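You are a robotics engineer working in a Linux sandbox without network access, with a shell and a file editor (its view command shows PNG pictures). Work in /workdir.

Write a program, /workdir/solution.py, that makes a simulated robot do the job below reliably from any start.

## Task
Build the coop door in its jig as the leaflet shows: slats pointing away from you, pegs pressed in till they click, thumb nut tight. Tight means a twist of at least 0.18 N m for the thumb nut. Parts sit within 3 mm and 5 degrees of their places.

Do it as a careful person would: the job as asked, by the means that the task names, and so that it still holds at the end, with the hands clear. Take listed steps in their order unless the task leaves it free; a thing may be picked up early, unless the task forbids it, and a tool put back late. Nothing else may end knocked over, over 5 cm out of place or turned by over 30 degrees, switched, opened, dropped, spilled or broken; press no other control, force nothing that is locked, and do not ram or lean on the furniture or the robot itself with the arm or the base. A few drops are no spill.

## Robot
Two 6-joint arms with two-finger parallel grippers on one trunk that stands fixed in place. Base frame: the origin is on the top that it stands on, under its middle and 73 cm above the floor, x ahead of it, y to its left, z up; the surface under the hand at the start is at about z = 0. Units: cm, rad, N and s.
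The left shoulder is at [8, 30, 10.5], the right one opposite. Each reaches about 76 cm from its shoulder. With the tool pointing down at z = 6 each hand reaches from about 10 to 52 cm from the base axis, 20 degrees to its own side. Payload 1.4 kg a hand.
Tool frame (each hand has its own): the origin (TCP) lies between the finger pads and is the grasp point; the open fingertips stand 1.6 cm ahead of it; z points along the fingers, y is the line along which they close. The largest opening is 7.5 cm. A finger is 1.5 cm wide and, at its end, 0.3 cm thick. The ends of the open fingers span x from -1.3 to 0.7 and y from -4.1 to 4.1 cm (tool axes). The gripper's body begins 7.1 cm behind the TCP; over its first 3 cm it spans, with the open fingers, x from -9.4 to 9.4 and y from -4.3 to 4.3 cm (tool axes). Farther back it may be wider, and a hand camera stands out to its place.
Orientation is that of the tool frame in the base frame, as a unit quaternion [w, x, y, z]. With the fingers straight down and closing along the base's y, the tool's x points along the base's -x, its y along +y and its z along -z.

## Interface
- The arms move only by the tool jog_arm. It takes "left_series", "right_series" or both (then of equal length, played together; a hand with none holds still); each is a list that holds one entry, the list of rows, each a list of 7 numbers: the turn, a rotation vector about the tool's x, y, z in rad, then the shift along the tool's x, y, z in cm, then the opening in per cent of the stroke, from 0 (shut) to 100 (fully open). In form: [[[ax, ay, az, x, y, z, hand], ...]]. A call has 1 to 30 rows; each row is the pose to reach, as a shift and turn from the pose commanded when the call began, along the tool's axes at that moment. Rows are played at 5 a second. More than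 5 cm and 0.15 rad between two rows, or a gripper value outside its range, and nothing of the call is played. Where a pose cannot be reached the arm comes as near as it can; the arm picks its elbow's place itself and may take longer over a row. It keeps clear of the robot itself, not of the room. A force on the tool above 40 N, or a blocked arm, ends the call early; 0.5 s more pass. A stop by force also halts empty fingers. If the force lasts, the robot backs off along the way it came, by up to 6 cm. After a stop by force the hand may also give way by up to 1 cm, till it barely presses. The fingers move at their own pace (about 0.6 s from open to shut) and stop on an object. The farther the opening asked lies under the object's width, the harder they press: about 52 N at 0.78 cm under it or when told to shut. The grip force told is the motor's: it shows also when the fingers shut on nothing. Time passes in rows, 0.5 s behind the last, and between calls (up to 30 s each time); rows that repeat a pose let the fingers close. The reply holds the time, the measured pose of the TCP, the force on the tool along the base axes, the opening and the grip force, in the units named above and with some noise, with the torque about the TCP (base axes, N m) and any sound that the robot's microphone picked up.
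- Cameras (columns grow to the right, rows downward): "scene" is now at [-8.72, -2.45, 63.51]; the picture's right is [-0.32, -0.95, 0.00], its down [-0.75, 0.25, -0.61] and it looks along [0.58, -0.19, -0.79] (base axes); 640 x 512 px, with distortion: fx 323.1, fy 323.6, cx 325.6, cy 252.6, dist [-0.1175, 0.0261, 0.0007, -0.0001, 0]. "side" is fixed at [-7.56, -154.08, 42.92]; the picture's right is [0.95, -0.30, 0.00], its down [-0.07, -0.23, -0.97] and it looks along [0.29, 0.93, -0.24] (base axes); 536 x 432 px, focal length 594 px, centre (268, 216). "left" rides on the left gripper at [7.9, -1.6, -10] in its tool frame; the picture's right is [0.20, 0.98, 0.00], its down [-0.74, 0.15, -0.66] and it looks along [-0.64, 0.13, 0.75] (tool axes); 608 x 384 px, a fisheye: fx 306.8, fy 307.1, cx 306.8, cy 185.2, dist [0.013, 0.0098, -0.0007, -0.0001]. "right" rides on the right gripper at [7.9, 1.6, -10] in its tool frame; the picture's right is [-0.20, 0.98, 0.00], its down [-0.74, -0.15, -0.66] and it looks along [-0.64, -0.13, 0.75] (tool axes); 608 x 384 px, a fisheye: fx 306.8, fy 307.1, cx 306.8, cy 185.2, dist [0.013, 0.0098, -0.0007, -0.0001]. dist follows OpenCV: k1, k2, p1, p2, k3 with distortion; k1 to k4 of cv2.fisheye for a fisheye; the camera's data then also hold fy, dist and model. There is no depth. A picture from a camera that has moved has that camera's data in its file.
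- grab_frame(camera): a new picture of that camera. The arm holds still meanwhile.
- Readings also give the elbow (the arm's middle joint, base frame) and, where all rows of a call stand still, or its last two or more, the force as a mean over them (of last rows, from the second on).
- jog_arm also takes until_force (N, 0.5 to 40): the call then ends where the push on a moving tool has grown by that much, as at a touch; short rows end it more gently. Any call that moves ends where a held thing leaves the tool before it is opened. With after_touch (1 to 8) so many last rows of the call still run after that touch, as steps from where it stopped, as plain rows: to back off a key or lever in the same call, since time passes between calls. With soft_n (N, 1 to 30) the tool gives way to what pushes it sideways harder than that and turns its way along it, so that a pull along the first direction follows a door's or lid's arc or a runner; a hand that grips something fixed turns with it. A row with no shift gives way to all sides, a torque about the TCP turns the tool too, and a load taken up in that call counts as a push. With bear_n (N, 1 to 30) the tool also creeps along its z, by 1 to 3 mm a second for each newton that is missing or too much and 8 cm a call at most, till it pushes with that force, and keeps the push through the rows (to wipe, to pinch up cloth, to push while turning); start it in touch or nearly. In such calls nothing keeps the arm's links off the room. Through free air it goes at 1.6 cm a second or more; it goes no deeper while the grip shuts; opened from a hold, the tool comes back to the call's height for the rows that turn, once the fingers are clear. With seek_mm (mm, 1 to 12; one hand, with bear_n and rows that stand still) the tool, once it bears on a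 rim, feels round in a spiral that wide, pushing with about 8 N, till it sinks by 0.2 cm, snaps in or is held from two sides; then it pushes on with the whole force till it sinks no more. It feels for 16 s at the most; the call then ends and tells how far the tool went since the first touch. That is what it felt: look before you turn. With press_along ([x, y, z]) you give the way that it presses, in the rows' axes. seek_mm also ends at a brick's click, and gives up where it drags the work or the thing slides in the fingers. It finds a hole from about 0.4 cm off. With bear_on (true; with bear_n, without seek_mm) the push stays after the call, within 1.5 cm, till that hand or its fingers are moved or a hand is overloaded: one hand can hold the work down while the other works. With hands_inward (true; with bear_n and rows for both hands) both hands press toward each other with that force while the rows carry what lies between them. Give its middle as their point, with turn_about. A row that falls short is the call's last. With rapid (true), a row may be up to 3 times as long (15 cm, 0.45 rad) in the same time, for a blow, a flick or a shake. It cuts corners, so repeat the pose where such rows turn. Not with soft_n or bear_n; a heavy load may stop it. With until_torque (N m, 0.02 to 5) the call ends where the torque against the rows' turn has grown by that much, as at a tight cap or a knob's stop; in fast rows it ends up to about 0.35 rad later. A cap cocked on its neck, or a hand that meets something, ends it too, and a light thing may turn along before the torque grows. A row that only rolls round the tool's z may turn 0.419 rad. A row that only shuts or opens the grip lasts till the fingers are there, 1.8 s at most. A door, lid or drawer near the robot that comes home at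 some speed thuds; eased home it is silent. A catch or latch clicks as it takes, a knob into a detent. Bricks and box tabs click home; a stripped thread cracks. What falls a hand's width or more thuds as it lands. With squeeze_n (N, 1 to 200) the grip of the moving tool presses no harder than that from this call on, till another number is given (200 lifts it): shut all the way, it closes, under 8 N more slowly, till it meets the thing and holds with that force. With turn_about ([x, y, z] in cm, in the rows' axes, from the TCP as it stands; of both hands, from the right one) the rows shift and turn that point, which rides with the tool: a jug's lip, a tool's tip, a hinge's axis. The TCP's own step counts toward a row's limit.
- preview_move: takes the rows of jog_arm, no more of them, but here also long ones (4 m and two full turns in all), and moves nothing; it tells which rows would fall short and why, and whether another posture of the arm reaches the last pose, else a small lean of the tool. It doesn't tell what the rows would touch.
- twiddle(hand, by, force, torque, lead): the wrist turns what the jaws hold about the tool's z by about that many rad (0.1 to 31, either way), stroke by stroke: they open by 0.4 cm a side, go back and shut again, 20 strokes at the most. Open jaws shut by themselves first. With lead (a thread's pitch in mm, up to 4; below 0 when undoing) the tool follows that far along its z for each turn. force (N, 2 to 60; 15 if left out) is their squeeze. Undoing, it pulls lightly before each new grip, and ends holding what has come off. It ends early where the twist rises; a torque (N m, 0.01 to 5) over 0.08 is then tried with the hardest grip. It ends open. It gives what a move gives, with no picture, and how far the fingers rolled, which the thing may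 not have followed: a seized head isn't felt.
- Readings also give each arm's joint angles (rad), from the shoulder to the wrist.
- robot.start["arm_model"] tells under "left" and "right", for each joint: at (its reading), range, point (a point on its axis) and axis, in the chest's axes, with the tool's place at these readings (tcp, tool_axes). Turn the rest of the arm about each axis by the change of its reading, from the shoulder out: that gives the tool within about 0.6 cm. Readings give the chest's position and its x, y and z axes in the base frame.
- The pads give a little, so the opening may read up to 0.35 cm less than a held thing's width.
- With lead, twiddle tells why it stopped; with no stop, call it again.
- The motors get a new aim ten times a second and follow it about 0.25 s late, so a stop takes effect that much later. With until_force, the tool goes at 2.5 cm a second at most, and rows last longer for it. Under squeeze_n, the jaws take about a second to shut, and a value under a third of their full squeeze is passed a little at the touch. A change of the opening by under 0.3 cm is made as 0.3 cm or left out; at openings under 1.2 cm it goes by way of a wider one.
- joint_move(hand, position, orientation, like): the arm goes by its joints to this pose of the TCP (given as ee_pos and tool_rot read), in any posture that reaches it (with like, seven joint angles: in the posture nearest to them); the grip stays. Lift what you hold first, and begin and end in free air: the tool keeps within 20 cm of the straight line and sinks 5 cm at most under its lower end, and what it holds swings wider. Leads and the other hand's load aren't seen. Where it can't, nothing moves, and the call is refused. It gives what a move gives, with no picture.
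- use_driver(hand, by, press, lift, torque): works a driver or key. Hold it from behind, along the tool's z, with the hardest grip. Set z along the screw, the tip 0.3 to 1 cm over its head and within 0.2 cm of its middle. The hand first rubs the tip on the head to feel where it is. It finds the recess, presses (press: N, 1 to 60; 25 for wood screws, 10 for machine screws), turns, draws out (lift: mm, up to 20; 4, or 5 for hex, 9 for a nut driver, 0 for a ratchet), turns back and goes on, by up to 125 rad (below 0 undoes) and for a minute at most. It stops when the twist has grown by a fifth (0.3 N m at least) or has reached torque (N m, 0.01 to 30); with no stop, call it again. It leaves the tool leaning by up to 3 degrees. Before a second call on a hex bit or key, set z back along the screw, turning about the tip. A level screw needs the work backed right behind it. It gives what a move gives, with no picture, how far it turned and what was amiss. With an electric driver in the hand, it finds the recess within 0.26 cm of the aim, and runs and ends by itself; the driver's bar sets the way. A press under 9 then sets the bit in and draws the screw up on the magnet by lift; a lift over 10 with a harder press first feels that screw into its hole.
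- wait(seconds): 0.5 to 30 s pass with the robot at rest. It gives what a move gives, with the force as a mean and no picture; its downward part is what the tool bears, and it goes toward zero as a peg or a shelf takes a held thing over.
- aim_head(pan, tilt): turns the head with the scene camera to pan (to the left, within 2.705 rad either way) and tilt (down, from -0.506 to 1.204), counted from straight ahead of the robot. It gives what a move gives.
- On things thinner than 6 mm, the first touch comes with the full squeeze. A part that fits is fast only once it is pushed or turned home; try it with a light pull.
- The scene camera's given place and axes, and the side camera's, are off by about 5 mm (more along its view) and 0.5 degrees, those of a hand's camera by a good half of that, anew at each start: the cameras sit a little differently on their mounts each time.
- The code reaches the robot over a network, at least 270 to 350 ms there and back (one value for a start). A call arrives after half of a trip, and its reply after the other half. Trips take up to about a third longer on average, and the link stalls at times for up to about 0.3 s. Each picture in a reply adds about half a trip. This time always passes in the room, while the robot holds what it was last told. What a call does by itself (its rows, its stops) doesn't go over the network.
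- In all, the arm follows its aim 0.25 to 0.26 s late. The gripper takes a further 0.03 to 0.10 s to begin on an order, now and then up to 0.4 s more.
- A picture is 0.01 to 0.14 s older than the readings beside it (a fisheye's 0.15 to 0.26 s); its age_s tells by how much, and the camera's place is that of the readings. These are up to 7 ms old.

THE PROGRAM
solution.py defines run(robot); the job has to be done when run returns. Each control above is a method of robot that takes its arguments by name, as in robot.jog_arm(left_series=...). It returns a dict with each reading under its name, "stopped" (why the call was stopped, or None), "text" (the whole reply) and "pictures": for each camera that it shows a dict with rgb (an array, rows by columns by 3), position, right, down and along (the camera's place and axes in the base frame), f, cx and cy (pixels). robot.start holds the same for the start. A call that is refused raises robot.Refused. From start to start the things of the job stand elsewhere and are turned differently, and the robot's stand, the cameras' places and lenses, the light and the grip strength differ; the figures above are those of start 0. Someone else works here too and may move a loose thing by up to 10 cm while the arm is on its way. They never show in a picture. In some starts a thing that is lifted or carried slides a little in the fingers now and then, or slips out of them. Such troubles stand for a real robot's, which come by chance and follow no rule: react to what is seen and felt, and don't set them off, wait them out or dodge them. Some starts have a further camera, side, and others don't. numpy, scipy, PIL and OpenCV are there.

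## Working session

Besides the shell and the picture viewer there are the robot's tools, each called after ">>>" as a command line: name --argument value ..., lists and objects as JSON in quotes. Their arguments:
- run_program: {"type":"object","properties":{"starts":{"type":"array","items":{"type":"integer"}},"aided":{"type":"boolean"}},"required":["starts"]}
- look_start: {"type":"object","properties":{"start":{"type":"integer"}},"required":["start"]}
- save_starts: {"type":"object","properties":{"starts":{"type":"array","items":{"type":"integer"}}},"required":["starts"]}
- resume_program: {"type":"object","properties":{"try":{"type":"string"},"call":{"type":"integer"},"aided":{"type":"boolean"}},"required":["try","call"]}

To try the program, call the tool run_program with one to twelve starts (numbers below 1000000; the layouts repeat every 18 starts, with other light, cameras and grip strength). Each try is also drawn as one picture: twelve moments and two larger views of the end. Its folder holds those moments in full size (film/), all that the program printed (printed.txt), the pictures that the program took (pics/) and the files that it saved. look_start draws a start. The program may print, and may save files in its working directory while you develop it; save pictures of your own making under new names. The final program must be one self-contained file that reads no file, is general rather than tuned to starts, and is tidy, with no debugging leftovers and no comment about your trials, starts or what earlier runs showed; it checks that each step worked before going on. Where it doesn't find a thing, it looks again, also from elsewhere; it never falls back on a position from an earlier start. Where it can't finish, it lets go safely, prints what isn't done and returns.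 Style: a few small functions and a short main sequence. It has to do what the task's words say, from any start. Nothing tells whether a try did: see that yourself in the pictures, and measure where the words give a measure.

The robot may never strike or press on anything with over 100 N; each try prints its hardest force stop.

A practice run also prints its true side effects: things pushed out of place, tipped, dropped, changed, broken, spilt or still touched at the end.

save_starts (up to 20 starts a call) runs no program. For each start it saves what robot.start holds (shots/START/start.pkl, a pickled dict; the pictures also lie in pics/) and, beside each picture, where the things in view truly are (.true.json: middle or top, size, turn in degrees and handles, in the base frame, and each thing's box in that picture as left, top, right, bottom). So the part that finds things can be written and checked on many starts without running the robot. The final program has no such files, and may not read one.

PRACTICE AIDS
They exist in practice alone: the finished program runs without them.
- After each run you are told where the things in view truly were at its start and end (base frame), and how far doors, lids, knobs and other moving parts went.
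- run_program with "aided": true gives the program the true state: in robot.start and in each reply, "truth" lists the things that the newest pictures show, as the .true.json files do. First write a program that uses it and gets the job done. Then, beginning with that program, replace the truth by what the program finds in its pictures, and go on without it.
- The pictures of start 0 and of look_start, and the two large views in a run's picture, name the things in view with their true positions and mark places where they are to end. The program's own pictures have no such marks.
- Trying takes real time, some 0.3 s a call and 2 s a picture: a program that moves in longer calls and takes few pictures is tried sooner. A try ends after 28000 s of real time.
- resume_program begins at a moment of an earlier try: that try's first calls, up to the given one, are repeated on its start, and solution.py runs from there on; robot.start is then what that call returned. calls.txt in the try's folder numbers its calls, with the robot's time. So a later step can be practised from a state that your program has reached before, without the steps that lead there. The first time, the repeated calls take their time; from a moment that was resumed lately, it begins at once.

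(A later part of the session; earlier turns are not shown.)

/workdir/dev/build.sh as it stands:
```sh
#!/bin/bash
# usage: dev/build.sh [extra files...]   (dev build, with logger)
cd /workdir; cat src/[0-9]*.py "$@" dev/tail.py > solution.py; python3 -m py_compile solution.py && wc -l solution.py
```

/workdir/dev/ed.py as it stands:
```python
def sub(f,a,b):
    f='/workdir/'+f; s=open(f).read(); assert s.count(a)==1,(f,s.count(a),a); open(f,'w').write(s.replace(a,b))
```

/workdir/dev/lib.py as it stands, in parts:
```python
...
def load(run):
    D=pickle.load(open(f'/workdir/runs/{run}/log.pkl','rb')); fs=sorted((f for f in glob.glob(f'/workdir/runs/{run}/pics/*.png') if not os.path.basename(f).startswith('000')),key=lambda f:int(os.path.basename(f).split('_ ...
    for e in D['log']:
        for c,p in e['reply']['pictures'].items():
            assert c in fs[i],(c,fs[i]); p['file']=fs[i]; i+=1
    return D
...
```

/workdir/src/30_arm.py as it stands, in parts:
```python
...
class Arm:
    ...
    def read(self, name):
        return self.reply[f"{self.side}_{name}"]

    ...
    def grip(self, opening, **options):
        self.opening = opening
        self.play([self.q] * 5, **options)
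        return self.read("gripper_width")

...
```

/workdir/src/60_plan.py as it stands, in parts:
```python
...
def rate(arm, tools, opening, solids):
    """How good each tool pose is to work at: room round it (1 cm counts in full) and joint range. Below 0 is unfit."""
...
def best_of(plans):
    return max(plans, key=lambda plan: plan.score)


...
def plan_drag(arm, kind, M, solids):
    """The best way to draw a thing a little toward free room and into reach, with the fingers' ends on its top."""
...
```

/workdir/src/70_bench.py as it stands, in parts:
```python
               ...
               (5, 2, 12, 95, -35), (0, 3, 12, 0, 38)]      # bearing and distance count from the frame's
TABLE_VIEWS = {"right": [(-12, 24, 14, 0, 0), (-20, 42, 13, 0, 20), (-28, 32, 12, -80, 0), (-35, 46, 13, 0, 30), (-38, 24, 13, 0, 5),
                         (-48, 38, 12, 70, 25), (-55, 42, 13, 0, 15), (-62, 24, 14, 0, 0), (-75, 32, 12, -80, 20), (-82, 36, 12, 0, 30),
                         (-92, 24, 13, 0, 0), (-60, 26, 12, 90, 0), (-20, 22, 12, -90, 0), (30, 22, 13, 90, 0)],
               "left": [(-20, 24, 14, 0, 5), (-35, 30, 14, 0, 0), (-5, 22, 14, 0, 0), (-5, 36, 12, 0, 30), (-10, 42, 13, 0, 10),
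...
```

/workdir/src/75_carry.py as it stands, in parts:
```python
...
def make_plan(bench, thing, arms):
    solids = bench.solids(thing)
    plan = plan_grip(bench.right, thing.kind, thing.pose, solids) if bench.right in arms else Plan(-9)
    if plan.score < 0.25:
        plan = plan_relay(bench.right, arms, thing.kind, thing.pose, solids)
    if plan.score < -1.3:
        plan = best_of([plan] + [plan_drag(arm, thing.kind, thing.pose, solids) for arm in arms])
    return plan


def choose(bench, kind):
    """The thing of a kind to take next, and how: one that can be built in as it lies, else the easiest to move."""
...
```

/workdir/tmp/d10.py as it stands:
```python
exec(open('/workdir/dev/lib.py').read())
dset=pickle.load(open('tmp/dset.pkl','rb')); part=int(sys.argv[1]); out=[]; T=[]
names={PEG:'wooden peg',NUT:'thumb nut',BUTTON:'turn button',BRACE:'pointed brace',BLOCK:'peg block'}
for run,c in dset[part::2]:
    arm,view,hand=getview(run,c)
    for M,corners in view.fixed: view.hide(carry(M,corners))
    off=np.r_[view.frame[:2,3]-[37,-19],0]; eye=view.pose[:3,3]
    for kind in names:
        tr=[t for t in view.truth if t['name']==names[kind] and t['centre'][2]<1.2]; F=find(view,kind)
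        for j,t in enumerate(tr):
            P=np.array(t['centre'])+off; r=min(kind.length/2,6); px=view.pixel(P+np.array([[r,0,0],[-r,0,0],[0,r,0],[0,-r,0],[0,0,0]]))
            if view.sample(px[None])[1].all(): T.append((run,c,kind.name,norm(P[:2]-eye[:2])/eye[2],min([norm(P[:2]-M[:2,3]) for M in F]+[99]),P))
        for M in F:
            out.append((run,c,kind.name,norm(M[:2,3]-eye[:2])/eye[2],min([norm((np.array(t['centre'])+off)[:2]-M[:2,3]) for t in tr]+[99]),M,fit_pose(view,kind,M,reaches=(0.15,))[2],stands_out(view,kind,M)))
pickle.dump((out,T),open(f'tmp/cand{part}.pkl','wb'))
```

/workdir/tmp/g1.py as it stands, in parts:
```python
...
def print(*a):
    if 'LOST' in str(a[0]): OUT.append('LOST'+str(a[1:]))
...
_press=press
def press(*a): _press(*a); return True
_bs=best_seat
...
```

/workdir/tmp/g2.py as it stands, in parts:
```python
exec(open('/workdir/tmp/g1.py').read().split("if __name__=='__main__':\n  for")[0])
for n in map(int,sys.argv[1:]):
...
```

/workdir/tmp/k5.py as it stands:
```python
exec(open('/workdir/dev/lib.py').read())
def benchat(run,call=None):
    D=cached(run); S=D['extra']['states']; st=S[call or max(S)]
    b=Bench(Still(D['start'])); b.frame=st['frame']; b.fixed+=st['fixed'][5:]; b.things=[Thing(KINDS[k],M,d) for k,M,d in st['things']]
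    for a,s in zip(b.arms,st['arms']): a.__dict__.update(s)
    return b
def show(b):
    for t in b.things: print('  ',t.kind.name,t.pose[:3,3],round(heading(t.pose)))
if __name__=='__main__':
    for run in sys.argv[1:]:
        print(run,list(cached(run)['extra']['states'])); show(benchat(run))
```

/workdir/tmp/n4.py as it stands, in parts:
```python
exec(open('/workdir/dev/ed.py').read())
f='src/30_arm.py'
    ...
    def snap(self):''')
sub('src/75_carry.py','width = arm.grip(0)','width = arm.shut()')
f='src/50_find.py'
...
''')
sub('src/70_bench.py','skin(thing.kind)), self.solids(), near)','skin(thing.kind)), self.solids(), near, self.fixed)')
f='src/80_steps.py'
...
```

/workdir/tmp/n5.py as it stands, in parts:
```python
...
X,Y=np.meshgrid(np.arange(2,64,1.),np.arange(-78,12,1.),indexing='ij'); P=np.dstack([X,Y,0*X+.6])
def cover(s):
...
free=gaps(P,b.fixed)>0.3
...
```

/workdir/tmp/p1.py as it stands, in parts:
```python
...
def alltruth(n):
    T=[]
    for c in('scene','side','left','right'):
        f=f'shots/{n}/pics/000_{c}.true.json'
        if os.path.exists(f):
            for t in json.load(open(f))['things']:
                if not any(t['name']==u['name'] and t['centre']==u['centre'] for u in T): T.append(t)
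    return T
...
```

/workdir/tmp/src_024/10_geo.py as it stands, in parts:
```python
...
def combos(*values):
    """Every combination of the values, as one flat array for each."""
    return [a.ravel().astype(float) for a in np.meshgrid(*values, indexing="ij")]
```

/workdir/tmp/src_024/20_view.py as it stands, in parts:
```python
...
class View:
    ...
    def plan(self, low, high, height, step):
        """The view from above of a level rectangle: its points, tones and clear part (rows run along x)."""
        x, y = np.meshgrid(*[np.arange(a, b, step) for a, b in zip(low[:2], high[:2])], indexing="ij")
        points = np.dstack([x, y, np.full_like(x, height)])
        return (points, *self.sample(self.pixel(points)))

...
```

```bash
cd /workdir && export OMP_NUM_THREADS=1 && cat tmp/p1.py | head -30 && cat > tmp/q2.py <<'E'
exec(open('/workdir/tmp/p1.py').read().split("if __name__")[0])
import collections
G=collections.defaultdict(list)
for n in range(18):
    for t in alltruth(n): G[t['name']].append(t['centre'][:2])
for k,v in G.items():
    v=np.array(v); print(k,len(v),v.min(0),v.max(0))
v=np.array(G['wooden peg']+G['thumb nut']+G['turn button'])
H=np.histogram2d(v[:,0],v[:,1],bins=[np.arange(0,66,3),np.arange(-78,12,3)])[0].astype(int)
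for i in range(len(H)-1,-1,-1): print('%2d '%(3*i)+' '.join(str(x) if x else '.' for x in H[i][::-1]))
E
python3 tmp/q2.py
```

```text
exec(open('/workdir/dev/lib.py').read()); DEV={}
exec(open('/workdir/dev/x_common.py').read())
import json
def alltruth(n):
    T=[]
    for c in('scene','side','left','right'):
        f=f'shots/{n}/pics/000_{c}.true.json'
        if os.path.exists(f):
            for t in json.load(open(f))['things']:
                if not any(t['name']==u['name'] and t['centre']==u['centre'] for u in T): T.append(t)
    return T
if __name__=='__main__':
  for n in map(int,sys.argv[1:]):
    st=pickle.load(open(f'shots/{n}/start.pkl','rb')); R,L=Arm(Still(st),'right'),Arm(Still(st),'left'); T=alltruth(n); t0=time.time(); out=[]
    for kind in (BRACE,SLAT,PEG,BUTTON,NUT):
        todo=tposes(T,kind)
        while todo:
            def solids(M): return tsolids(T,M)
            sc=[best_grip(R,kind,M,solids(M))[1] for M in todo]; i=int(np.argmax(sc)); 
            if sc[i]>0.2: out.append('%s d%.1f'%(kind.name[:2],sc[i]))
            else:
                if kind is SLAT: i=int(np.argmin([M[1,3] for M in todo]))
                else: i=int(np.argmin([norm(M[:2,3]-R.base[:2]) for M in todo]))
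                M=todo[i]; a,G,spot,s=plan_relay([R,L] if kind is SLAT else [R],kind,M,solids(M))
                out.append('%s R%.1f'%(kind.name[:2],s)+('' if s>0.05 else '[%.0f %.0f %.0f]'%(*M[:2,3],heading(M))))
            M=todo.pop(i); T=[t for t in T if norm(np.array(t['centre'][:2])-M[:2,3])>.01]
    print(n,'%.0fs'%(time.time()-t0),' | '.join(out),flush=True)
pointed brace 18 [ 23.4 -59.2] [ 54.7 -41.5]
pointed slat 72 [23.6  2.9] [56.9 37.8]
turn button 18 [ 12. -73.] [ 61.5 -39.5]
wooden peg 144 [  3.8 -75.3] [ 61.8 -23.7]
thumb nut 18 [  7.4 -75.2] [ 56.4 -40.1]
peg block 16 [ 28.  -61.9] [ 32.6 -57.5]
door frame 2 [ 37. -19.] [ 37. -19.]
60 . . . . . . . . . . . . . . . . . . 1 1 . . . 1 . . . . .
57 . . . . . . . . . . . . . . . . 1 . . . . . . . . . . . .
54 . . . . . . . . . . . . . . . . . . 2 1 2 2 1 . . . 1 . .
51 . . . . . . . . . . . . . . . . . . . . 1 1 1 1 2 2 . . .
48 . . . . . . . . . . . . . . . . . . 1 1 . 1 2 1 1 . . . .
45 . . . . . . . . . . . . . . . . 1 . . 3 . 1 1 1 . 2 3 . .
42 . . . . . . . . . . . . . . . 1 . . 2 2 2 4 . . 1 2 . 1 1
39 . . . . . . . . . . . . . . . 2 . . 1 1 4 1 2 3 3 . 2 2 .
36 . . . . . . . . . . . . . . . 2 1 . . 2 2 1 3 1 2 . 3 1 .
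33 . . . . . . . . . . . . . . . . 1 1 . 1 . . . . . 1 3 1 1
30 . . . . . . . . . . . . . . . . . 1 . . . . . . . 1 2 . .
27 . . . . . . . . . . . . . . . 2 1 . . 1 . . . . 1 . 1 . .
24 . . . . . . . . . . . . . . . 1 . 3 . . . . . . . . 1 1 1
21 . . . . . . . . . . . . . . . . . 1 . . . . . . . 1 1 1 .
18 . . . . . . . . . . . 1 1 . 2 . . 2 . 1 1 1 1 . 4 . . 1 .
15 . . . . . . . . . . 1 . . . . . 2 . 1 . 2 1 2 . 1 . 1 . .
12 . . . . . . . . . . 1 . . . . . 2 1 2 . . 2 1 2 1 3 1 . .
 9 . . . . . . . . . . . . . . . . . 1 . 1 1 1 1 . . . . . .
 6 . . . . . . . . . . . . . . . . . 3 1 1 . 1 . . . . . . .
 3 . . . . . . . . . . . . . . . . . 1 . . . 1 . . . . . . .
 0 . . . . . . . . . . . . . . . . . . . . . . . . . . . . .
```

```bash
cd /workdir && export OMP_NUM_THREADS=1 && cat > tmp/q3.py <<'E'
exec(open('/workdir/tmp/n5.py').read().rsplit("if __name__",1)[0])
st=st+[(40,18,13,-60,0)]
C=[cover(s) for s in st]; print([c is None for c in C]); C=np.array([c for c in C if c is not None]); n=(C>.6).sum(0)
def show(n):
    for i in range(len(X)-1,-1,-2): print('%2d '%X[i,0]+''.join('#' if not free[i,j] else str(min(n[i,j],9)) for j in range(X.shape[1]-1,-1,-1)))
show(n)
region=free&(Y<-22)&(X>3)&(X<63)&(Y>-77)
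S=list(zip(*combos([-55,-45,-35,-25,-15,-8],[44,48,52],[11,13],[-40,-20,0,20,40],[25,35,45])))
CC=[(s,cover(s)) for s in S]; CC=[(s,c>.6) for s,c in CC if c is not None]; print(len(CC))
for k in range(3):
    w=region*np.choose(np.minimum(n,2),[3,1,0]); r=sorted(CC,key=lambda sc:-(sc[1]*w).sum())
    print(w.sum(),[((c*w).sum(),np.int32(s).tolist()) for s,c in r[:4]]); n=n+r[0][1]
show(n)
E
python3 tmp/q3.py
```

```text
[False, False, False, False, False, False, False, False, False, False, False, False, False, False, False, False, False, False, False, False, False, False]
63 0000000###########################################0000000000000000000000000000000000000000
61 0000000###########################################0000000000000000000000000000000000000000
59 0000000###########################################1111111000001111000000000000000000000000
57 0000000###########################################1111111111121111111000000000000000000000
55 0001110###########################################1111111112233332221100000000000000000000
53 000111111000000000000000111101100000000000000000011111111111223333332222000000000000000000
51 0000000000######################################111111122222222233333222210000000000000000
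49 0000000111######################################111222222223332333444443332200000000000000
47 0000111111######################################111111333343333323334444333222110000000000
45 0001111111######################################222223332344433332333344433322211100000000
43 0011111111######################################333334443444445333223334442222221000100000
41 0000000221######################################355344444443345555543433343333322111111000
39 0000001100######################################355664454433445555553323334333333222111100
37 0000111100######################################246666654346666675665322344333333222221110
35 0001111120######################################255667874666777777656544455344443322222221
33 0011112320######################################356788887777776666664555545434444332222222
31 0011222320######################################346667887666665566644455432333443222211111
29 0111223330######################################355667888655555566544454444233344222222111
27 0112233330######################################344556677766666676655555443333333322222221
25 0011111110######################################344445667765566677775555533434443332222222
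23 0000011110######################################244444556775555677776666544443455432222222
21 0000011000######################################244554346676555566766655544443455543222222
19 000000000001111111111111222222222333322223334554554443334456555566555555444443345433112222
17 000000000000111111123333344355555545676677777755554334333335655565555444333332223344322222
15 000000000000011111113333333344455555677677666654444333223333554444444444333342233333322222
13 000000000000001111112323333444445655555566665444444544333332243345555554422211123333332220
11 000000000000000111101222233444552222111122222223333443211111123444445544322211123444442000
 9 0000000000000000000111222233555#####################11111111122444444444444333334444440000
 7 0000000000000000000000111333112#####################11011111112344444444443333444454210000
 5 000000###########00000000111111#####################00000011113334444444433333444332210000
 3 000000###########00000000111111#####################00000000013333444444333323333322110000
450
1506 [(np.int64(602), [-35, 52, 13, 0, 25]), (np.int64(432), [-25, 48, 13, 40, 25]), (np.int64(423), [-25, 52, 13, 0, 25]), (np.int64(414), [-25, 52, 11, 20, 25])]
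1087 [(np.int64(258), [-15, 48, 13, 40, 25]), (np.int64(209), [-25, 48, 13, 40, 25]), (np.int64(192), [-25, 52, 11, 20, 25]), (np.int64(183), [-35, 52, 13, 0, 25])]
880 [(np.int64(153), [-35, 48, 13, 40, 25]), (np.int64(137), [-45, 52, 11, -20, 25]), (np.int64(133), [-45, 52, 11, 0, 25]), (np.int64(125), [-35, 52, 13, 0, 25])]
63 0000000###########################################1111111111111210000000000000000000000000
61 0000000###########################################0111111112222222222111100000000000000000
59 0000000###########################################1222222111113333222222111100000000000000
57 0000000###########################################1222222222232233333222221111100000000000
55 0001110###########################################1222222223455554454433333221111000000000
53 000111111000000000000000111101100000001111111111111111112222334444443444222222222100000000
51 0000000000######################################111112233333333344444334432222222222000000
49 0000000111######################################111333333334443444555554454422222222210000
47 0000111111######################################111111333343333323334555445444332222211000
45 0001111111######################################222223332344433332333344433334433322221110
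43 0011111111######################################333334443444445333223334442223332122321111
41 0000000221######################################355344444443345555543433343333433222222111
39 0000001100######################################355664454433445555553323334333344333221100
37 0000111100######################################246666654346666675665322344333334333331110
35 0001111120######################################255667874666777777656544455344443433332221
33 0011112320######################################356788887777776666664555545434444343322222
31 0011222320######################################346667887666665566644455432333443222211111
29 0111223330######################################355667888655555566544454444233344222222111
27 0112233330######################################344556677766666676655555443333333322222221
25 0011111110######################################344445667765566677775555533434443332222222
23 0000011110######################################244444556775555677776666544443455432222222
21 0000011000######################################244554346676555566766655544443455543222222
19 000000000001111111111111222222222333322223334554554443334456555566555555444443345433112222
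17 000000000000111111123333344355555545676677777755554334333335655565555444333332223344322222
15 000000000000011111113333333344455555677677666654444333223333554444444444333342233333322222
13 000000000000001111112323333444445655555566665444444544333332243345555554422211123333332220
11 000000000000000111101222233444552222111122222223333443211111123444445544322211123444442000
 9 0000000000000000000111222233555#####################11111111122444444444444333334444440000
 7 0000000000000000000000111333112#####################11011111112344444444443333444454210000
 5 000000###########00000000111111#####################00000011113334444444433333444332210000
 3 000000###########00000000111111#####################00000000013333444444333323333322110000
```

```bash
cd /workdir && export OMP_NUM_THREADS=1 && cat > tmp/ed1.py <<'E'
exec(open('/workdir/dev/ed.py').read())
sub('src/70_bench.py','''TABLE_VIEWS = {"right": [(-12, 24, 14, 0, 0), (-20, 42, 13, 0, 20), (-28, 32, 12, -80, 0), (-35, 46, 13, 0, 30), (-38, 24, 13, 0, 5),
                         (-48, 38, 12, 70, 25), (-55, 42, 13, 0, 15), (-62, 24, 14, 0, 0), (-75, 32, 12, -80, 20), (-82, 36, 12, 0, 30),
                         (-92, 24, 13, 0, 0), (-60, 26, 12, 90, 0), (-20, 22, 12, -90, 0), (30, 22, 13, 90, 0)],''',
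'''TABLE_VIEWS = {"right": [(-12, 24, 14, 0, 0), (-20, 42, 13, 0, 20), (-15, 48, 13, 40, 25), (-28, 32, 12, -80, 0), (-35, 46, 13, 0, 30),
                         (-35, 52, 13, 0, 25), (-38, 24, 13, 0, 5), (-48, 38, 12, 70, 25), (-55, 42, 13, 0, 15), (-45, 52, 11, -20, 25),
                         (-62, 24, 14, 0, 0), (-75, 32, 12, -80, 20), (-82, 36, 12, 0, 30), (-92, 24, 13, 0, 0), (-60, 26, 12, 90, 0),
                         (-20, 22, 12, -90, 0), (40, 18, 13, -60, 0), (30, 22, 13, 90, 0)],''')
sub('src/75_carry.py','''        plan = best_of([plan] + [plan_drag(arm, thing.kind, thing.pose, solids) for arm in arms])
    return plan
''','''        plan = best_of([plan] + [plan_drag(arm, thing.kind, thing.pose, solids) for arm in arms])
    if plan.arm and not plan.drag and rate(plan.arm, thing.pose @ plan.grip[None], plan.opening + 1, solids)[0] > 0.6:
        plan.opening = min(plan.opening + 1, 7.5)
    return plan
''')
sub('tmp/g1.py',"def press(*a): _press(*a); return True","def press(*a): _press(*a); return 0.0")
E
python3 tmp/ed1.py && (python3 tmp/g1.py 0 3 8 > tmp/g1a.txt 2>&1 & python3 tmp/g1.py 2 14 17 > tmp/g1b.txt 2>&1; wait); cat tmp/g1a.txt tmp/g1b.txt | cut -c1-600
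```

```text
0 359 35s br1.0 sl1.0 sl0.9 slL0.9 sl1.0 slL0.9 sl1.0 pe1.0 pe0.9 pe0.3 pe0.9 peR0.9 pe1.0 peR0.9 pe1.0 peR0.9 pe0.9 peR-0.5[28 -39 -8 g-90 l0 t0] pe1.0 tu1.0 thR0.9 th1.0
3 402 59s br1.0 sl1.0 sl0.9 slL1.0 sl1.0 slL0.9 sl1.0 peR0.3 pe0.9 peR0.8 pe0.9 peR0.9 pe1.0 peR0.9 pe0.8 peR0.9 pe0.9 peR0.5 pe0.9 peR0.9 pe0.9 peR0.7 pe0.9 tu1.0 th0.7
8 371 41s br1.0 sl0.8 slL0.9 sl1.0 slL0.9 sl1.0 slL0.9 sl1.0 pe0.9 pe0.4 pe0.5 peR0.7 pe1.0 peR0.9 pe1.0 peR0.9 pe0.9 peR0.9 pe1.0 peR0.8 pe1.0 tu1.0 th1.0
2 381 51s br1.0 sl1.0 sl1.0 slL0.9 sl1.0 slL0.5 sl1.0 pe0.9 pe0.9 peR0.9 pe0.9 peR0.9 pe1.0 peR0.9 pe0.9 peR0.9 pe0.9 peR-0.1[18 -26 -134 g-160 l0 t30] pe0.9 peR-0.2[19 -36 -105 g-40 l0 t0] pe0.9 tu1.0 thR0.9 th1.0
14 367 35s br1.0 sl1.0 sl1.0 slL1.0 sl1.0 slL0.9 sl1.0 pe1.0 pe0.9 pe0.5 peR0.9 pe0.9 peR0.9 pe1.0 peR0.4 pe0.8 peR0.3 pe0.9 pe0.9 tu1.0 thR0.9 th1.0
17 363 34s br1.0 sl1.0 sl0.7 slL0.9 sl1.0 slL0.9 sl1.0 pe1.0 pe1.0 pe0.8 pe0.9 peR0.9 pe1.0 peR0.9 pe0.9 peR0.9 pe1.0 peR0.6 pe0.9 tuR0.2[55 -70 -134 g90 l0 t44] tu1.0 th1.0
```

```bash
cd /workdir && export OMP_NUM_THREADS=1 && cp -r src tmp/src_027 && dev/build.sh dev/rs.py dev/e7.py && python3 - <<'E'
import pickle,collections
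d=pickle.load(open('/workdir/tmp/dset.pkl','rb')); print(len(d),collections.Counter(r for r,c in d))
E
(nohup python3 tmp/d10.py 0 > tmp/d10a.txt 2>&1 &)
```

```text
1627 solution.py
369 Counter({'018_start5': 81, '018_start1': 73, '018_start7': 71, '018_start9': 64, '012_start17': 28, '012_start2': 28, '012_start16': 24})
```

>>> run_program --starts '[21,26,34,35,29,32]' --aided true

```text
start 21: the program ran to its end; ended at 2874 s after 811 calls; force stops 0; side effects: none; picture: runs/027_start21/film.png
truly, at the start (base frame, cm): pointed brace middle [29.2, -42.4, 0.8], turned 4.0 degrees; pointed slat middle [34.1, 5.3, 0.6], turned -90.0 degrees; pointed slat middle [37.7, 14.2, 0.6], turned -88.0 degrees; pointed slat middle [24.3, 22.2, 0.6], turned -88.0 degrees; pointed slat middle [45.1, 33.8, 0.6], turned -77.0 degrees; turn button middle [39.3, -51.5, 0.6], turned 121.0 degrees; wooden peg middle [41.0, -63.7, 0.7], turned 147.0 degrees; wooden peg middle [8.2, -44.9, 0.7], turned -120.0 degrees; wooden peg middle [9.5, -55.1, 0.7], turned 94.0 degrees; wooden peg middle [56.1, -47.1, 0.7], turned -162.0 degrees; wooden peg middle [19.5, -29.4, 0.7], turned 83.0 degrees; wooden peg middle [18.6, -35.1, 0.7], turned -116.0 degrees; wooden peg middle [48.0, -64.2, 0.7], turned -129.0 degrees; wooden peg middle [26.3, -71.6, 0.7], turned 161.0 degrees; thumb nut middle [46.5, -58.8, 0.8], turned 107.0 degrees; peg block middle [28.0, -57.5, 1.1], turned -90.0 degrees
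truly, at the end (base frame, cm): pointed brace middle [37.1, -19.0, 2.5], turned -58.0 degrees; pointed slat middle [37.1, -28.3, 4.0], turned -90.0 degrees; pointed slat middle [37.1, -22.2, 4.0], turned -90.0 degrees; pointed slat middle [37.1, -16.0, 4.0], turned -90.0 degrees; pointed slat middle [37.1, -9.8, 4.0], turned -90.0 degrees; turn button middle [37.0, -33.0, 5.4], turned 90.0 degrees; wooden peg middle [46.5, -9.8, 4.0], turned 97.0 degrees; wooden peg middle [46.5, -16.0, 4.0], turned 75.0 degrees; wooden peg middle [27.5, -22.2, 4.0], turned 125.0 degrees; wooden peg middle [46.5, -22.2, 4.0], turned 55.0 degrees; wooden peg middle [18.7, -29.2, 0.7], turned 160.0 degrees; wooden peg middle [46.5, -28.4, 4.0], turned 158.0 degrees; wooden peg middle [27.5, -28.4, 4.0], turned -117.0 degrees; wooden peg middle [27.5, -16.0, 4.0], turned 114.0 degrees; thumb nut middle [37.0, -33.1, 6.8], turned -33.0 degrees; peg block middle [28.0, -57.5, 1.1], turned -90.0 degrees
TROUBLE peg 8 the peg is out of reach
calls 811 cpu 164

start 26: the program ran to its end; ended at 2613 s after 741 calls; force stops 0; side effects: none; picture: runs/027_start26/film.png
truly, at the start (base frame, cm): pointed brace middle [50.1, -59.2, 0.8], turned -89.0 degrees; pointed slat middle [46.5, 3.6, 0.6], turned -92.0 degrees; pointed slat middle [42.1, 12.6, 0.6], turned -94.0 degrees; pointed slat middle [37.6, 22.6, 0.6], turned 89.0 degrees; pointed slat middle [26.6, 30.9, 0.6], turned -87.0 degrees; turn button middle [12.0, -66.1, 0.6], turned 153.0 degrees; wooden peg middle [43.1, -47.2, 0.7], turned 179.0 degrees; wooden peg middle [32.3, -43.7, 0.7], turned 12.0 degrees; wooden peg middle [16.7, -52.8, 0.7], turned -111.0 degrees; wooden peg middle [34.4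, -70.2, 0.7], turned -170.0 degrees; wooden peg middle [37.9, -57.2, 0.7], turned 0.0 degrees; wooden peg middle [18.7, -63.7, 0.7], turned 138.0 degrees; wooden peg middle [28.5, -39.5, 0.7], turned -43.0 degrees; wooden peg middle [20.1, -42.3, 0.7], turned -176.0 degrees; thumb nut middle [38.1, -40.1, 0.8], turned 54.0 degrees; peg block middle [28.0, -57.5, 1.1], turned -90.0 degrees
truly, at the end (base frame, cm): pointed brace middle [37.0, -19.2, 2.5], turned -58.0 degrees; pointed slat middle [37.1, -28.4, 4.0], turned -90.0 degrees; pointed slat middle [37.1, -22.2, 4.0], turned -90.0 degrees; pointed slat middle [37.1, -16.0, 4.0], turned -90.0 degrees; pointed slat middle [37.1, -9.8, 4.0], turned -90.0 degrees; turn button middle [37.0, -33.1, 5.4], turned -90.0 degrees; wooden peg middle [27.5, -9.8, 4.0], turned -86.0 degrees; wooden peg middle [46.5, -28.4, 4.0], turned -89.0 degrees; wooden peg middle [46.5, -16.0, 4.0], turned -106.0 degrees; wooden peg middle [27.5, -16.0, 4.0], turned 158.0 degrees; wooden peg middle [46.5, -22.2, 4.0], turned 115.0 degrees; wooden peg middle [27.5, -22.2, 4.0], turned 155.0 degrees; wooden peg middle [46.5, -9.8, 4.0], turned -146.0 degrees; wooden peg middle [27.5, -28.4, 4.0], turned -145.0 degrees; thumb nut middle [37.0, -33.1, 6.8], turned 132.0 degrees; peg block middle [28.0, -57.6, 1.1], turned -90.0 degrees
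calls 741 cpu 109

start 34: the program ran to its end; ended at 2471 s after 698 calls; force stops 0; side effects: none; picture: runs/027_start34/film.png
truly, at the start (base frame, cm): pointed brace middle [44.6, -43.1, 0.8], turned -1.0 degrees; pointed slat middle [33.5, 5.8, 0.6], turned -93.0 degrees; pointed slat middle [39.2, 12.9, 0.6], turned -90.0 degrees; pointed slat middle [32.6, 21.7, 0.6], turned 96.0 degrees; pointed slat middle [36.2, 33.7, 0.6], turned 80.0 degrees; turn button middle [40.4, -53.3, 0.6], turned -37.0 degrees; wooden peg middle [19.5, -64.2, 0.7], turned -11.0 degrees; wooden peg middle [30.4, -69.2, 0.7], turned 174.0 degrees; wooden peg middle [56.4, -57.7, 0.7], turned -38.0 degrees; wooden peg middle [25.7, -42.3, 0.7], turned 167.0 degrees; wooden peg middle [26.7, -38.7, 0.6], turned -115.0 degrees; wooden peg middle [14.3, -23.8, 0.7], turned -5.0 degrees; wooden peg middle [47.8, -71.2, 0.7], turned -115.0 degrees; wooden peg middle [49.0, -50.1, 0.7], turned -107.0 degrees; thumb nut middle [39.0, -62.2, 0.8], turned -154.0 degrees; peg block middle [28.0, -57.5, 1.1], turned -90.0 degrees
truly, at the end (base frame, cm): pointed brace middle [37.0, -19.0, 2.5], turned -58.0 degrees; pointed slat middle [37.1, -28.3, 4.0], turned -90.0 degrees; pointed slat middle [37.2, -22.2, 4.0], turned -90.0 degrees; pointed slat middle [37.1, -15.9, 4.0], turned -90.0 degrees; pointed slat middle [37.1, -9.8, 4.0], turned -90.0 degrees; turn button middle [37.0, -33.1, 5.4], turned -90.0 degrees; wooden peg middle [46.5, -16.0, 4.0], turned -79.0 degrees; wooden peg middle [27.5, -22.2, 4.0], turned 126.0 degrees; wooden peg middle [46.5, -22.2, 4.0], turned 124.0 degrees; wooden peg middle [27.5, -28.4, 4.0], turned -145.0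 degrees; wooden peg middle [27.5, -9.8, 4.0], turned -115.0 degrees; wooden peg middle [46.5, -9.8, 4.0], turned -178.0 degrees; wooden peg middle [27.5, -16.0, 4.0], turned 84.0 degrees; wooden peg middle [46.5, -28.4, 4.0], turned -88.0 degrees; thumb nut middle [37.0, -33.1, 6.8], turned 125.0 degrees; peg block middle [28.0, -57.5, 1.1], turned -90.0 degrees
calls 698 cpu 107

start 35: the program ran to its end; ended at 2587 s after 729 calls; force stops 0; side effects: none; picture: runs/027_start35/film.png
truly, at the start (base frame, cm): pointed brace middle [54.7, -51.4, 0.8], turned -48.0 degrees; pointed slat middle [34.2, 5.0, 0.6], turned -87.0 degrees; pointed slat middle [23.9, 13.0, 0.6], turned 89.0 degrees; pointed slat middle [56.9, 17.6, 0.6], turned 94.0 degrees; pointed slat middle [37.7, 31.4, 0.6], turned -115.0 degrees; turn button middle [54.9, -69.7, 0.6], turned 136.0 degrees; wooden peg middle [16.5, -23.7, 0.7], turned -95.0 degrees; wooden peg middle [39.3, -52.6, 0.7], turned 164.0 degrees; wooden peg middle [15.8, -58.1, 0.7], turned 114.0 degrees; wooden peg middle [24.2, -44.0, 0.7], turned 6.0 degrees; wooden peg middle [40.3, -64.0, 0.7], turned -103.0 degrees; wooden peg middle [39.1, -71.7, 0.7], turned -135.0 degrees; wooden peg middle [12.2, -71.7, 0.7], turned -116.0 degrees; wooden peg middle [17.9, -69.4, 0.7], turned -12.0 degrees; thumb nut middle [15.3, -40.4, 0.8], turned 44.0 degrees; peg block middle [28.0, -57.5, 1.1], turned -90.0 degrees
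truly, at the end (base frame, cm): pointed brace middle [37.0, -19.0, 2.5], turned -58.0 degrees; pointed slat middle [37.2, -28.3, 4.0], turned -90.0 degrees; pointed slat middle [37.2, -22.1, 4.0], turned -90.0 degrees; pointed slat middle [37.2, -15.9, 4.0], turned -90.0 degrees; pointed slat middle [37.2, -9.8, 4.0], turned -90.0 degrees; turn button middle [37.0, -33.0, 5.4], turned 90.0 degrees; wooden peg middle [27.6, -28.3, 4.0], turned -43.0 degrees; wooden peg middle [27.6, -22.1, 4.0], turned -174.0 degrees; wooden peg middle [27.6, -15.9, 4.0], turned 115.0 degrees; wooden peg middle [46.6, -28.3, 4.0], turned -97.0 degrees; wooden peg middle [46.6, -22.1, 4.0], turned -97.0 degrees; wooden peg middle [27.6, -9.7, 4.0], turned 124.0 degrees; wooden peg middle [46.6, -9.7, 4.0], turned -78.0 degrees; wooden peg middle [46.6, -15.9, 4.0], turned 124.0 degrees; thumb nut middle [37.1, -33.0, 6.8], turned 0.0 degrees; peg block middle [28.0, -57.5, 1.1], turned -90.0 degrees
calls 729 cpu 96

start 29: the program ran to its end; ended at 2677 s after 743 calls; force stops 0; side effects: none; picture: runs/027_start29/film.png
truly, at the start (base frame, cm): pointed brace middle [31.1, -43.6, 0.8], turned -180.0 degrees; pointed slat middle [29.9, 5.1, 0.6], turned -92.0 degrees; pointed slat middle [34.1, 13.0, 0.6], turned -88.0 degrees; pointed slat middle [54.0, 23.0, 0.6], turned -92.0 degrees; pointed slat middle [28.2, 33.0, 0.6], turned -80.0 degrees; turn button middle [40.2, -63.0, 0.6], turned 9.0 degrees; wooden peg middle [33.9, -69.3, 0.7], turned 172.0 degrees; wooden peg middle [46.0, -67.9, 0.7], turned -127.0 degrees; wooden peg middle [45.7, -49.2, 0.7], turned 87.0 degrees; wooden peg middle [12.2, -48.0, 0.7], turned -17.0 degrees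; wooden peg middle [14.3, -68.9, 0.7], turned 139.0 degrees; wooden peg middle [49.0, -54.6, 0.7], turned -35.0 degrees; wooden peg middle [41.9, -38.7, 0.7], turned -7.0 degrees; wooden peg middle [11.4, -58.5, 0.7], turned 160.0 degrees; thumb nut middle [51.7, -64.4, 0.8], turned 11.0 degrees; peg block middle [28.0, -57.5, 1.1], turned -90.0 degrees
truly, at the end (base frame, cm): pointed brace middle [37.1, -19.0, 2.5], turned 122.0 degrees; pointed slat middle [37.1, -28.3, 4.0], turned -90.0 degrees; pointed slat middle [37.2, -22.1, 4.0], turned -90.0 degrees; pointed slat middle [37.1, -15.9, 4.0], turned -90.0 degrees; pointed slat middle [37.1, -9.7, 4.0], turned -90.0 degrees; turn button middle [36.9, -33.0, 5.4], turned 90.0 degrees; wooden peg middle [27.5, -22.1, 4.0], turned -173.0 degrees; wooden peg middle [27.5, -28.3, 4.0], turned -106.0 degrees; wooden peg middle [46.5, -16.0, 4.0], turned 137.0 degrees; wooden peg middle [46.5, -22.2, 4.0], turned 125.0 degrees; wooden peg middle [27.5, -15.9, 4.0], turned 100.0 degrees; wooden peg middle [46.5, -28.4, 4.0], turned -87.0 degrees; wooden peg middle [27.5, -9.7, 4.0], turned 156.0 degrees; wooden peg middle [46.5, -9.8, 4.0], turned -76.0 degrees; thumb nut middle [37.0, -33.1, 6.8], turned -53.0 degrees; peg block middle [28.0, -57.5, 1.1], turned -90.0 degrees
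calls 743 cpu 117

start 32: the program ran to its end; ended at 2372 s after 669 calls; force stops 0; side effects: none; picture: runs/027_start32/film.png
truly, at the start (base frame, cm): pointed brace middle [41.0, -42.8, 0.8], turned 0.0 degrees; pointed slat middle [37.7, 5.3, 0.6], turned -94.0 degrees; pointed slat middle [34.9, 13.7, 0.6], turned -89.0 degrees; pointed slat middle [27.4, 22.7, 0.6], turned -80.0 degrees; pointed slat middle [38.0, 34.0, 0.6], turned -90.0 degrees; turn button middle [22.5, -44.5, 0.6], turned -166.0 degrees; wooden peg middle [53.3, -66.7, 0.7], turned -30.0 degrees; wooden peg middle [47.5, -71.4, 0.7], turned 63.0 degrees; wooden peg middle [43.7, -48.1, 0.7], turned 98.0 degrees; wooden peg middle [27.4, -63.8, 0.7], turned -92.0 degrees; wooden peg middle [39.2, -59.0, 0.6], turned -95.0 degrees; wooden peg middle [15.8, -52.4, 0.7], turned 130.0 degrees; wooden peg middle [55.0, -50.9, 0.7], turned -30.0 degrees; wooden peg middle [29.5, -49.0, 0.7], turned -39.0 degrees; thumb nut middle [51.5, -58.3, 0.8], turned 149.0 degrees; peg block middle [32.6, -61.9, 1.1], turned -95.0 degrees
truly, at the end (base frame, cm): pointed brace middle [37.1, -19.0, 2.5], turned -58.0 degrees; pointed slat middle [37.1, -28.3, 4.0], turned -90.0 degrees; pointed slat middle [37.2, -22.1, 4.0], turned -90.0 degrees; pointed slat middle [37.2, -15.9, 4.0], turned -90.0 degrees; pointed slat middle [37.1, -9.8, 4.0], turned -90.0 degrees; turn button middle [37.1, -33.0, 5.4], turned -90.0 degrees; wooden peg middle [46.6, -15.9, 4.0], turned -91.0 degrees; wooden peg middle [27.6, -15.9, 4.0], turned 86.0 degrees; wooden peg middle [46.6, -9.7, 4.0], turned -76.0 degrees; wooden peg middle [27.4, -63.8, 0.7], turned -92.0 degrees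; wooden peg middle [27.6, -22.1, 4.0], turned 158.0 degrees; wooden peg middle [27.6, -28.3, 4.0], turned -75.0 degrees; wooden peg middle [46.6, -22.1, 4.0], turned -91.0 degrees; wooden peg middle [46.6, -28.3, 4.0], turned -101.0 degrees; thumb nut middle [37.0, -33.0, 6.8], turned 62.0 degrees; peg block middle [32.6, -61.9, 1.1], turned -95.0 degrees
TROUBLE peg 8 the peg is out of reach
calls 669 cpu 96
```

```bash
cd /workdir && python3 tmp/s2.py 'peg 8' 027_start21 027_start32; grep -A40 "STEP peg 8" runs/027_start21/out.txt | cut -c1-220 | head -50;  grep -A10 "STEP peg 8" runs/027_start32/out.txt | cut -c1-220 | head -12; grep -c LOST runs/027*/out.txt; cat tmp/m2.py
```

```text
21 639 peg 8: TROUBLE
32 529 peg 8: TROUBLE
[639] STEP peg 8
[644]    drag [-0.15 -0.02  0.08] [-0.2, 1.3, 2.3]
[645]    drag [ 0.58  0.   -0.03] [3.6, -0.7, 1.5]
[646]    drag [-0.05 -0.03 -0.09] [-0.1, -2.5, -1.9]
[656]    drag [-0.06  0.1   0.03] [0.5, 0.9, 1.5]
[657]    drag [-0.03  0.1   0.01] [2.3, -2.6, 2.4]
[658]    drag [ 0.16  0.11 -0.11] [0.5, 0.0, -3.1]
[660] TROUBLE peg 8 the peg is out of reach
[661] peg 8 [('n peg', [46.4, -9.7, 4.0], 97.0, 0), ('n peg', [46.4, -15.9, 4.0], 75.0, 0), ('n peg', [27.4, -22.1, 4.0], 125.0, 0), ('n peg', [46.4, -22.1, 4.0], 55.0, 0), ('n peg', [46.4, -28.3, 4.0], 158.0, 0), ('n pe
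[661] STEP turn button
[669]    take turn button [ 39.2  -50.09   0.  ] 30 off [-0.05  0.01  0.04] width 1.88
[673]    hold turn button shown 0.50 agreed 1.00 [ 0.    1.64 -0.48  0.01 -0.01 -0.02]
[676]    glide [-0.12  0.05 -0.04] [-0.06  0.18 -0.04] F [4.7, 0.1, 1.0] [0.03, 0.06, 0.0] 1.88
[677]    glide [-0.11 -0.01 -0.05] [-0.04  0.18 -0.15] F [5.0, 0.0, 1.5] [0.0, 0.09, 0.02] 1.88
[678]    glide [-0.12  0.    0.13] [-0.05  0.18 -0.15] F [0.1, 0.3, 2.7] [-0.02, 0.1, -0.04] 1.88
[682]    inspect turn button ['0.99'] [ 0.    0.    0.02 -0.02  0.05  0.  ]
[683] turn button [('utton', [36.9, -33.0, 5.4], 90.0, 0)]
[683] STEP thumb nut
[690]    take thumb nut [ 46.45 -57.47   0.  ] 17 off [ 0.17 -0.09  0.29] width 2.49
[694]    hold thumb nut shown 0.48 agreed 0.97 [ 0.    0.   -0.    0.25  0.11  0.05]
[696]    glide [-0.09 -0.07  0.38] [ 0.1  -0.22 -0.18] F [-3.4, 0.6, 4.0] [-0.01, -0.09, -0.05] 2.49
[697]    glide [ 0.19 -0.04  0.08] [ 0.5  -0.39 -0.07] F [-5.1, 0.3, -2.8] [0.0, -0.07, 0.0] 2.49
[700]    glide [-0.13  0.04  0.36] [-0.01  0.07  0.04] F [0.5, -0.1, 7.0] [0.01, -0.07, -0.01] 2.49
[701]    glide [0.09 0.05 0.04] [ 0.34 -0.2   0.05] F [-3.5, -0.3, -1.0] [0.03, -0.01, 0.02] 2.49
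[703]    glide [-0.11 -0.03  0.36] [ 0.15 -0.12 -0.07] F [-4.0, 0.7, 5.3] [-0.01, -0.13, -0.02] 2.49
[704]    glide [ 0.11  0.01 -0.03] [ 0.45 -0.24  0.05] F [-5.5, -0.8, -1.9] [0.0, -0.07, 0.01] 2.49
[706]    glide [-0.13  0.05  0.36] [-0.05 -0.03  0.04] F [-3.1, 0.3, 5.9] [-0.03, -0.07, 0.02] 2.49
[707]    glide [0.13 0.04 0.05] [ 0.35 -0.2   0.16] F [-5.6, -0.7, -3.3] [-0.01, -0.01, 0.04] 2.49
[709]    glide [-0.12  0.02  0.37] [-0.06 -0.04  0.04] F [1.0, -0.6, 7.7] [0.01, -0.12, 0.04] 2.49
[710]    glide [0.08 0.   0.06] [ 0.34 -0.21  0.05] F [-5.6, -0.1, -2.6] [0.02, -0.05, 0.01] 2.49
[712]    glide [-0.17  0.05  0.35] [-0.    0.08  0.04] F [4.6, -0.4, 12.7] [0.04, -0.02, -0.03] 2.49
[713]    glide [0.09 0.07 0.04] [ 0.35 -0.2   0.16] F [-5.0, 0.2, -2.7] [0.0, -0.03, -0.03] 2.49
[715]    glide [-0.29 -0.01  0.33] [-0.11  0.11 -0.07] F [4.5, -0.1, 11.6] [-0.01, -0.04, -0.04] 2.49
[716]    glide [ 0.11 -0.08  0.12] [ 0.54 -0.29 -0.18] F [-1.8, 0.9, 1.3] [0.01, -0.05, 0.01] 2.49
[719]    glide [-0.2   0.05  0.35] [-0.19 -0.09  0.04] F [-2.1, 0.0, 7.8] [0.0, -0.11, 0.02] 2.49
[720]    glide [ 0.04 -0.01 -0.04] [ 0.31 -0.3  -0.07] F [-5.5, 0.3, -1.9] [0.01, -0.05, 0.01] 2.49
[722]    glide [-0.08  0.    0.33] [-0.06 -0.04  0.04] F [0.6, -0.1, 9.3] [0.0, -0.06, -0.01] 2.49
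[723]    glide [ 0.05  0.01 -0.02] [ 0.14 -0.12  0.04] F [-5.6, -0.3, -1.9] [-0.03, -0.03, -0.02] 2.49
[726]    glide [-0.06 -0.01  0.04] [-0.16  0.01 -0.07] F [-2.4, 0.9, -0.8] [0.03, -0.02, 0.03] 2.49
[727]    glide [-0.03  0.01  0.08] [-0.2  -0.1   0.04] F [-0.2, -0.4, 0.3] [-0.04, 0.02, -0.02] 2.49
[734]    stroke [-0.06 -0.1  -0.03] [2.1, -0.4, -0.2] [0.03, -0.53, 0.09] 2.52
[529] STEP peg 8
[529] TROUBLE peg 8 the peg is out of reach
[530] peg 8 [('n peg', [46.5, -15.9, 4.0], -91.0, 0), ('n peg', [27.5, -15.9, 4.0], 86.0, 1), ('n peg', [46.5, -9.7, 4.0], -76.0, 0), ('n peg', [27.5, -22.1, 4.0], 158.0, 0), ('n peg', [27.5, -28.3, 4.0], -75.0, 0), ('n 
[530] STEP turn button
[537]    take turn button [ 23.09 -45.52   0.  ] 104 off [ 0.1  -0.02  0.08] width 1.89
[541]    hold turn button shown 0.52 agreed 1.00 [ 0.   -0.72  0.06 -0.13  0.   -0.04]
[544]    glide [ 0.1  -0.04  0.09] [ 0.01  0.13 -0.05] F [-3.2, -0.3, -1.5] [0.01, -0.06, 0.02] 1.89
[545]    glide [0.1  0.03 0.01] [ 0.01  0.35 -0.16] F [-2.6, -0.1, -1.8] [-0.03, -0.03, 0.04] 1.89
[546]    glide [0.06 0.01 0.13] [-0.12  0.12 -0.27] F [-5.8, -0.1, -2.2] [0.0, -0.03, 0.01] 1.89
[550]    inspect turn button ['1.00'] [ 0.    0.    0.06 -0.01 -0.05  0.  ]
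[551] turn button [('utton', [37.0, -33.0, 5.4], -90.0, 0)]
runs/027_start21/out.txt:1
runs/027_start26/out.txt:2
runs/027_start29/out.txt:1
runs/027_start32/out.txt:1
runs/027_start34/out.txt:0
runs/027_start35/out.txt:2
exec(open('/workdir/tmp/k5.py').read().split("if __name__")[0]); DEV={}
def desc(p):
    if p.grip is None: return '%.2f'%p.score
    g=p.grip; return '%.2f g%.0f l%.0f t%.0f x%.1f open %.1f'%(p.score,np.degrees(np.arctan2(-g[0,1],g[1,1])),np.degrees(np.arcsin(g[2,1])),np.degrees(np.arccos(-g[2,2])),carry(g,[PAD])[0,0],p.opening)+('' if p.spot is None else ' -> %s'%p.spot[:2,3].round(1))
def fresh(b):
    # new jig dims
    keep=[f for f in b.fixed[5:] if f[1].shape==LEAFLET.shape and np.allclose(f[1],LEAFLET)]+[f for f in b.fixed[5:] if f[0][2,3]>1]
    b.fixed=b.fixed[:5]+[(b.frame,p) for p in JIG]+keep
if __name__=='__main__':
  for run,cs in (('022_start25',(582,580)),('022_start34',(75,52,47)),('022_start20',(416,431,394,433,439)),('022_start24',(601,))):
    b=benchat(run); fresh(b); b.things=[t for t in b.things if t.kind is BLOCK]
    for c in cs:
        arm,view,hand=getview(run,c)
        for M,corners in b.fixed: view.hide(carry(M,corners))
        for M in find(view,PEG):
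            if gaps(M[None,:3,3],b.fixed[5:12])[0]<3:
                s=b.solids(); print(run,c,M[:2,3],round(heading(M)),'| relay',desc(plan_relay(b.right,[b.right],PEG,M,s)),'| drag',desc(plan_drag(b.right,PEG,M,s)))
```

```bash
cd /workdir && for r in 21 26 34 35 29 32; do echo == $r; grep -h "LOST\|stopped\|calib" runs/027_start$r/out.txt | cut -c1-200; done
```

```text
== 21
[25]    calib left 43 6 8 [0.27 0.56] [-0.28  0.21 -0.33 -3.33 -0.73  5.29] [-1.38  0.91 -0.02]
[87]    calib right 123 8 8 [0.29 0.78] [-0.3   0.19  0.19  0.69 -0.77 -0.56] [ 0.48  1.42 -0.4 ]
[501]    LOST ['    return step(bench, *args)', '  File "solution.py", line 1437, in fit_peg']
[792]   [792] jog_arm stopped: stopped in row 20 (right hand): the torque grew by the amount asked; the commanded pose is now the measured one
== 26
[25]    calib left 61 6 8 [0.33 1.07] [-0.07  0.29 -0.58  5.24  0.29 -1.64] [ 1.71  0.29 -0.82]
[87]    calib right 127 8 8 [0.38 0.74] [ 0.11 -0.02 -0.33  1.08 -0.06 -1.38] [ 0.43  0.85 -0.51]
[100]    LOST ['    held = pick(bench, thing, plan)', '  File "solution.py", line 1168, in pick']
[473]   [473] jog_arm stopped: stopped in row 8 (right hand): the held thing left the tool; the commanded pose is now the measured one
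[473]    LOST ['           ~~~~~~~~~^^^^^^^^^^^^^^^^^^^^^^^^^^^^^^^^^^^^^^^^^^^^^^^^^^^^^^^^', '  File "solution.py", line 364, in play']
[724]   [724] jog_arm stopped: stopped in row 16 (right hand): the torque grew by the amount asked; the commanded pose is now the measured one
== 34
[25]    calib left 54 8 8 [0.7  3.08] [ 0.06  0.08 -1.87  8.21  0.27  5.3 ] [ 2.8   1.23 -1.38]
[87]    calib right 119 8 8 [0.37 0.78] [ 0.12  0.9  -0.23 -1.59 -0.31  5.34] [-0.21 -0.16 -0.36]
[677]   [677] jog_arm stopped: stopped in row 16 (right hand): the torque grew by the amount asked; the commanded pose is now the measured one
== 35
[25]    calib left 52 7 8 [0.32 0.72] [ 0.01  0.26  0.34 -0.27  1.47 -1.34] [ 0.12 -0.16  0.02]
[87]    calib right 117 8 8 [0.31 0.7 ] [ 0.3   0.52  0.07 -0.93  0.8   0.2 ] [-0.13  0.93 -0.06]
[99]    LOST ['    held = pick(bench, thing, plan)', '  File "solution.py", line 1168, in pick']
[409]    LOST ['                       ~~~~~~~~~^^^^^^^^^^^^^^', '  File "solution.py", line 1395, in stand_peg']
[713]   [713] jog_arm stopped: stopped in row 16 (right hand): the torque grew by the amount asked; the commanded pose is now the measured one
== 29
[25]    calib left 52 8 8 [0.3  0.56] [-0.15  0.96 -0.19  0.9  -1.04  0.79] [-0.22  0.47 -0.11]
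[87]    calib right 133 8 8 [0.32 0.77] [-0.31  0.66  0.06  1.98 -0.79  2.  ] [ 0.05  0.49 -0.47]
[537]    LOST ['    held = pick(bench, thing, plan)', '  File "solution.py", line 1160, in pick']
[721]   [721] jog_arm stopped: stopped in row 15 (right hand): the torque grew by the amount asked; the commanded pose is now the measured one
== 32
[25]    calib left 43 8 8 [0.31 0.65] [-0.11  0.6   0.08  0.93 -2.25  4.42] [ 1.59 -0.26  0.02]
[87]    calib right 139 8 8 [0.47 0.88] [-0.02  0.47 -0.25  2.7  -0.57  1.28] [ 1.66 -1.28 -0.52]
[143]    LOST ['    held = pick(bench, thing, plan)', '  File "solution.py", line 1160, in pick']
[648]   [648] jog_arm stopped: stopped in row 18 (right hand): the torque grew by the amount asked; the commanded pose is now the measured one
```

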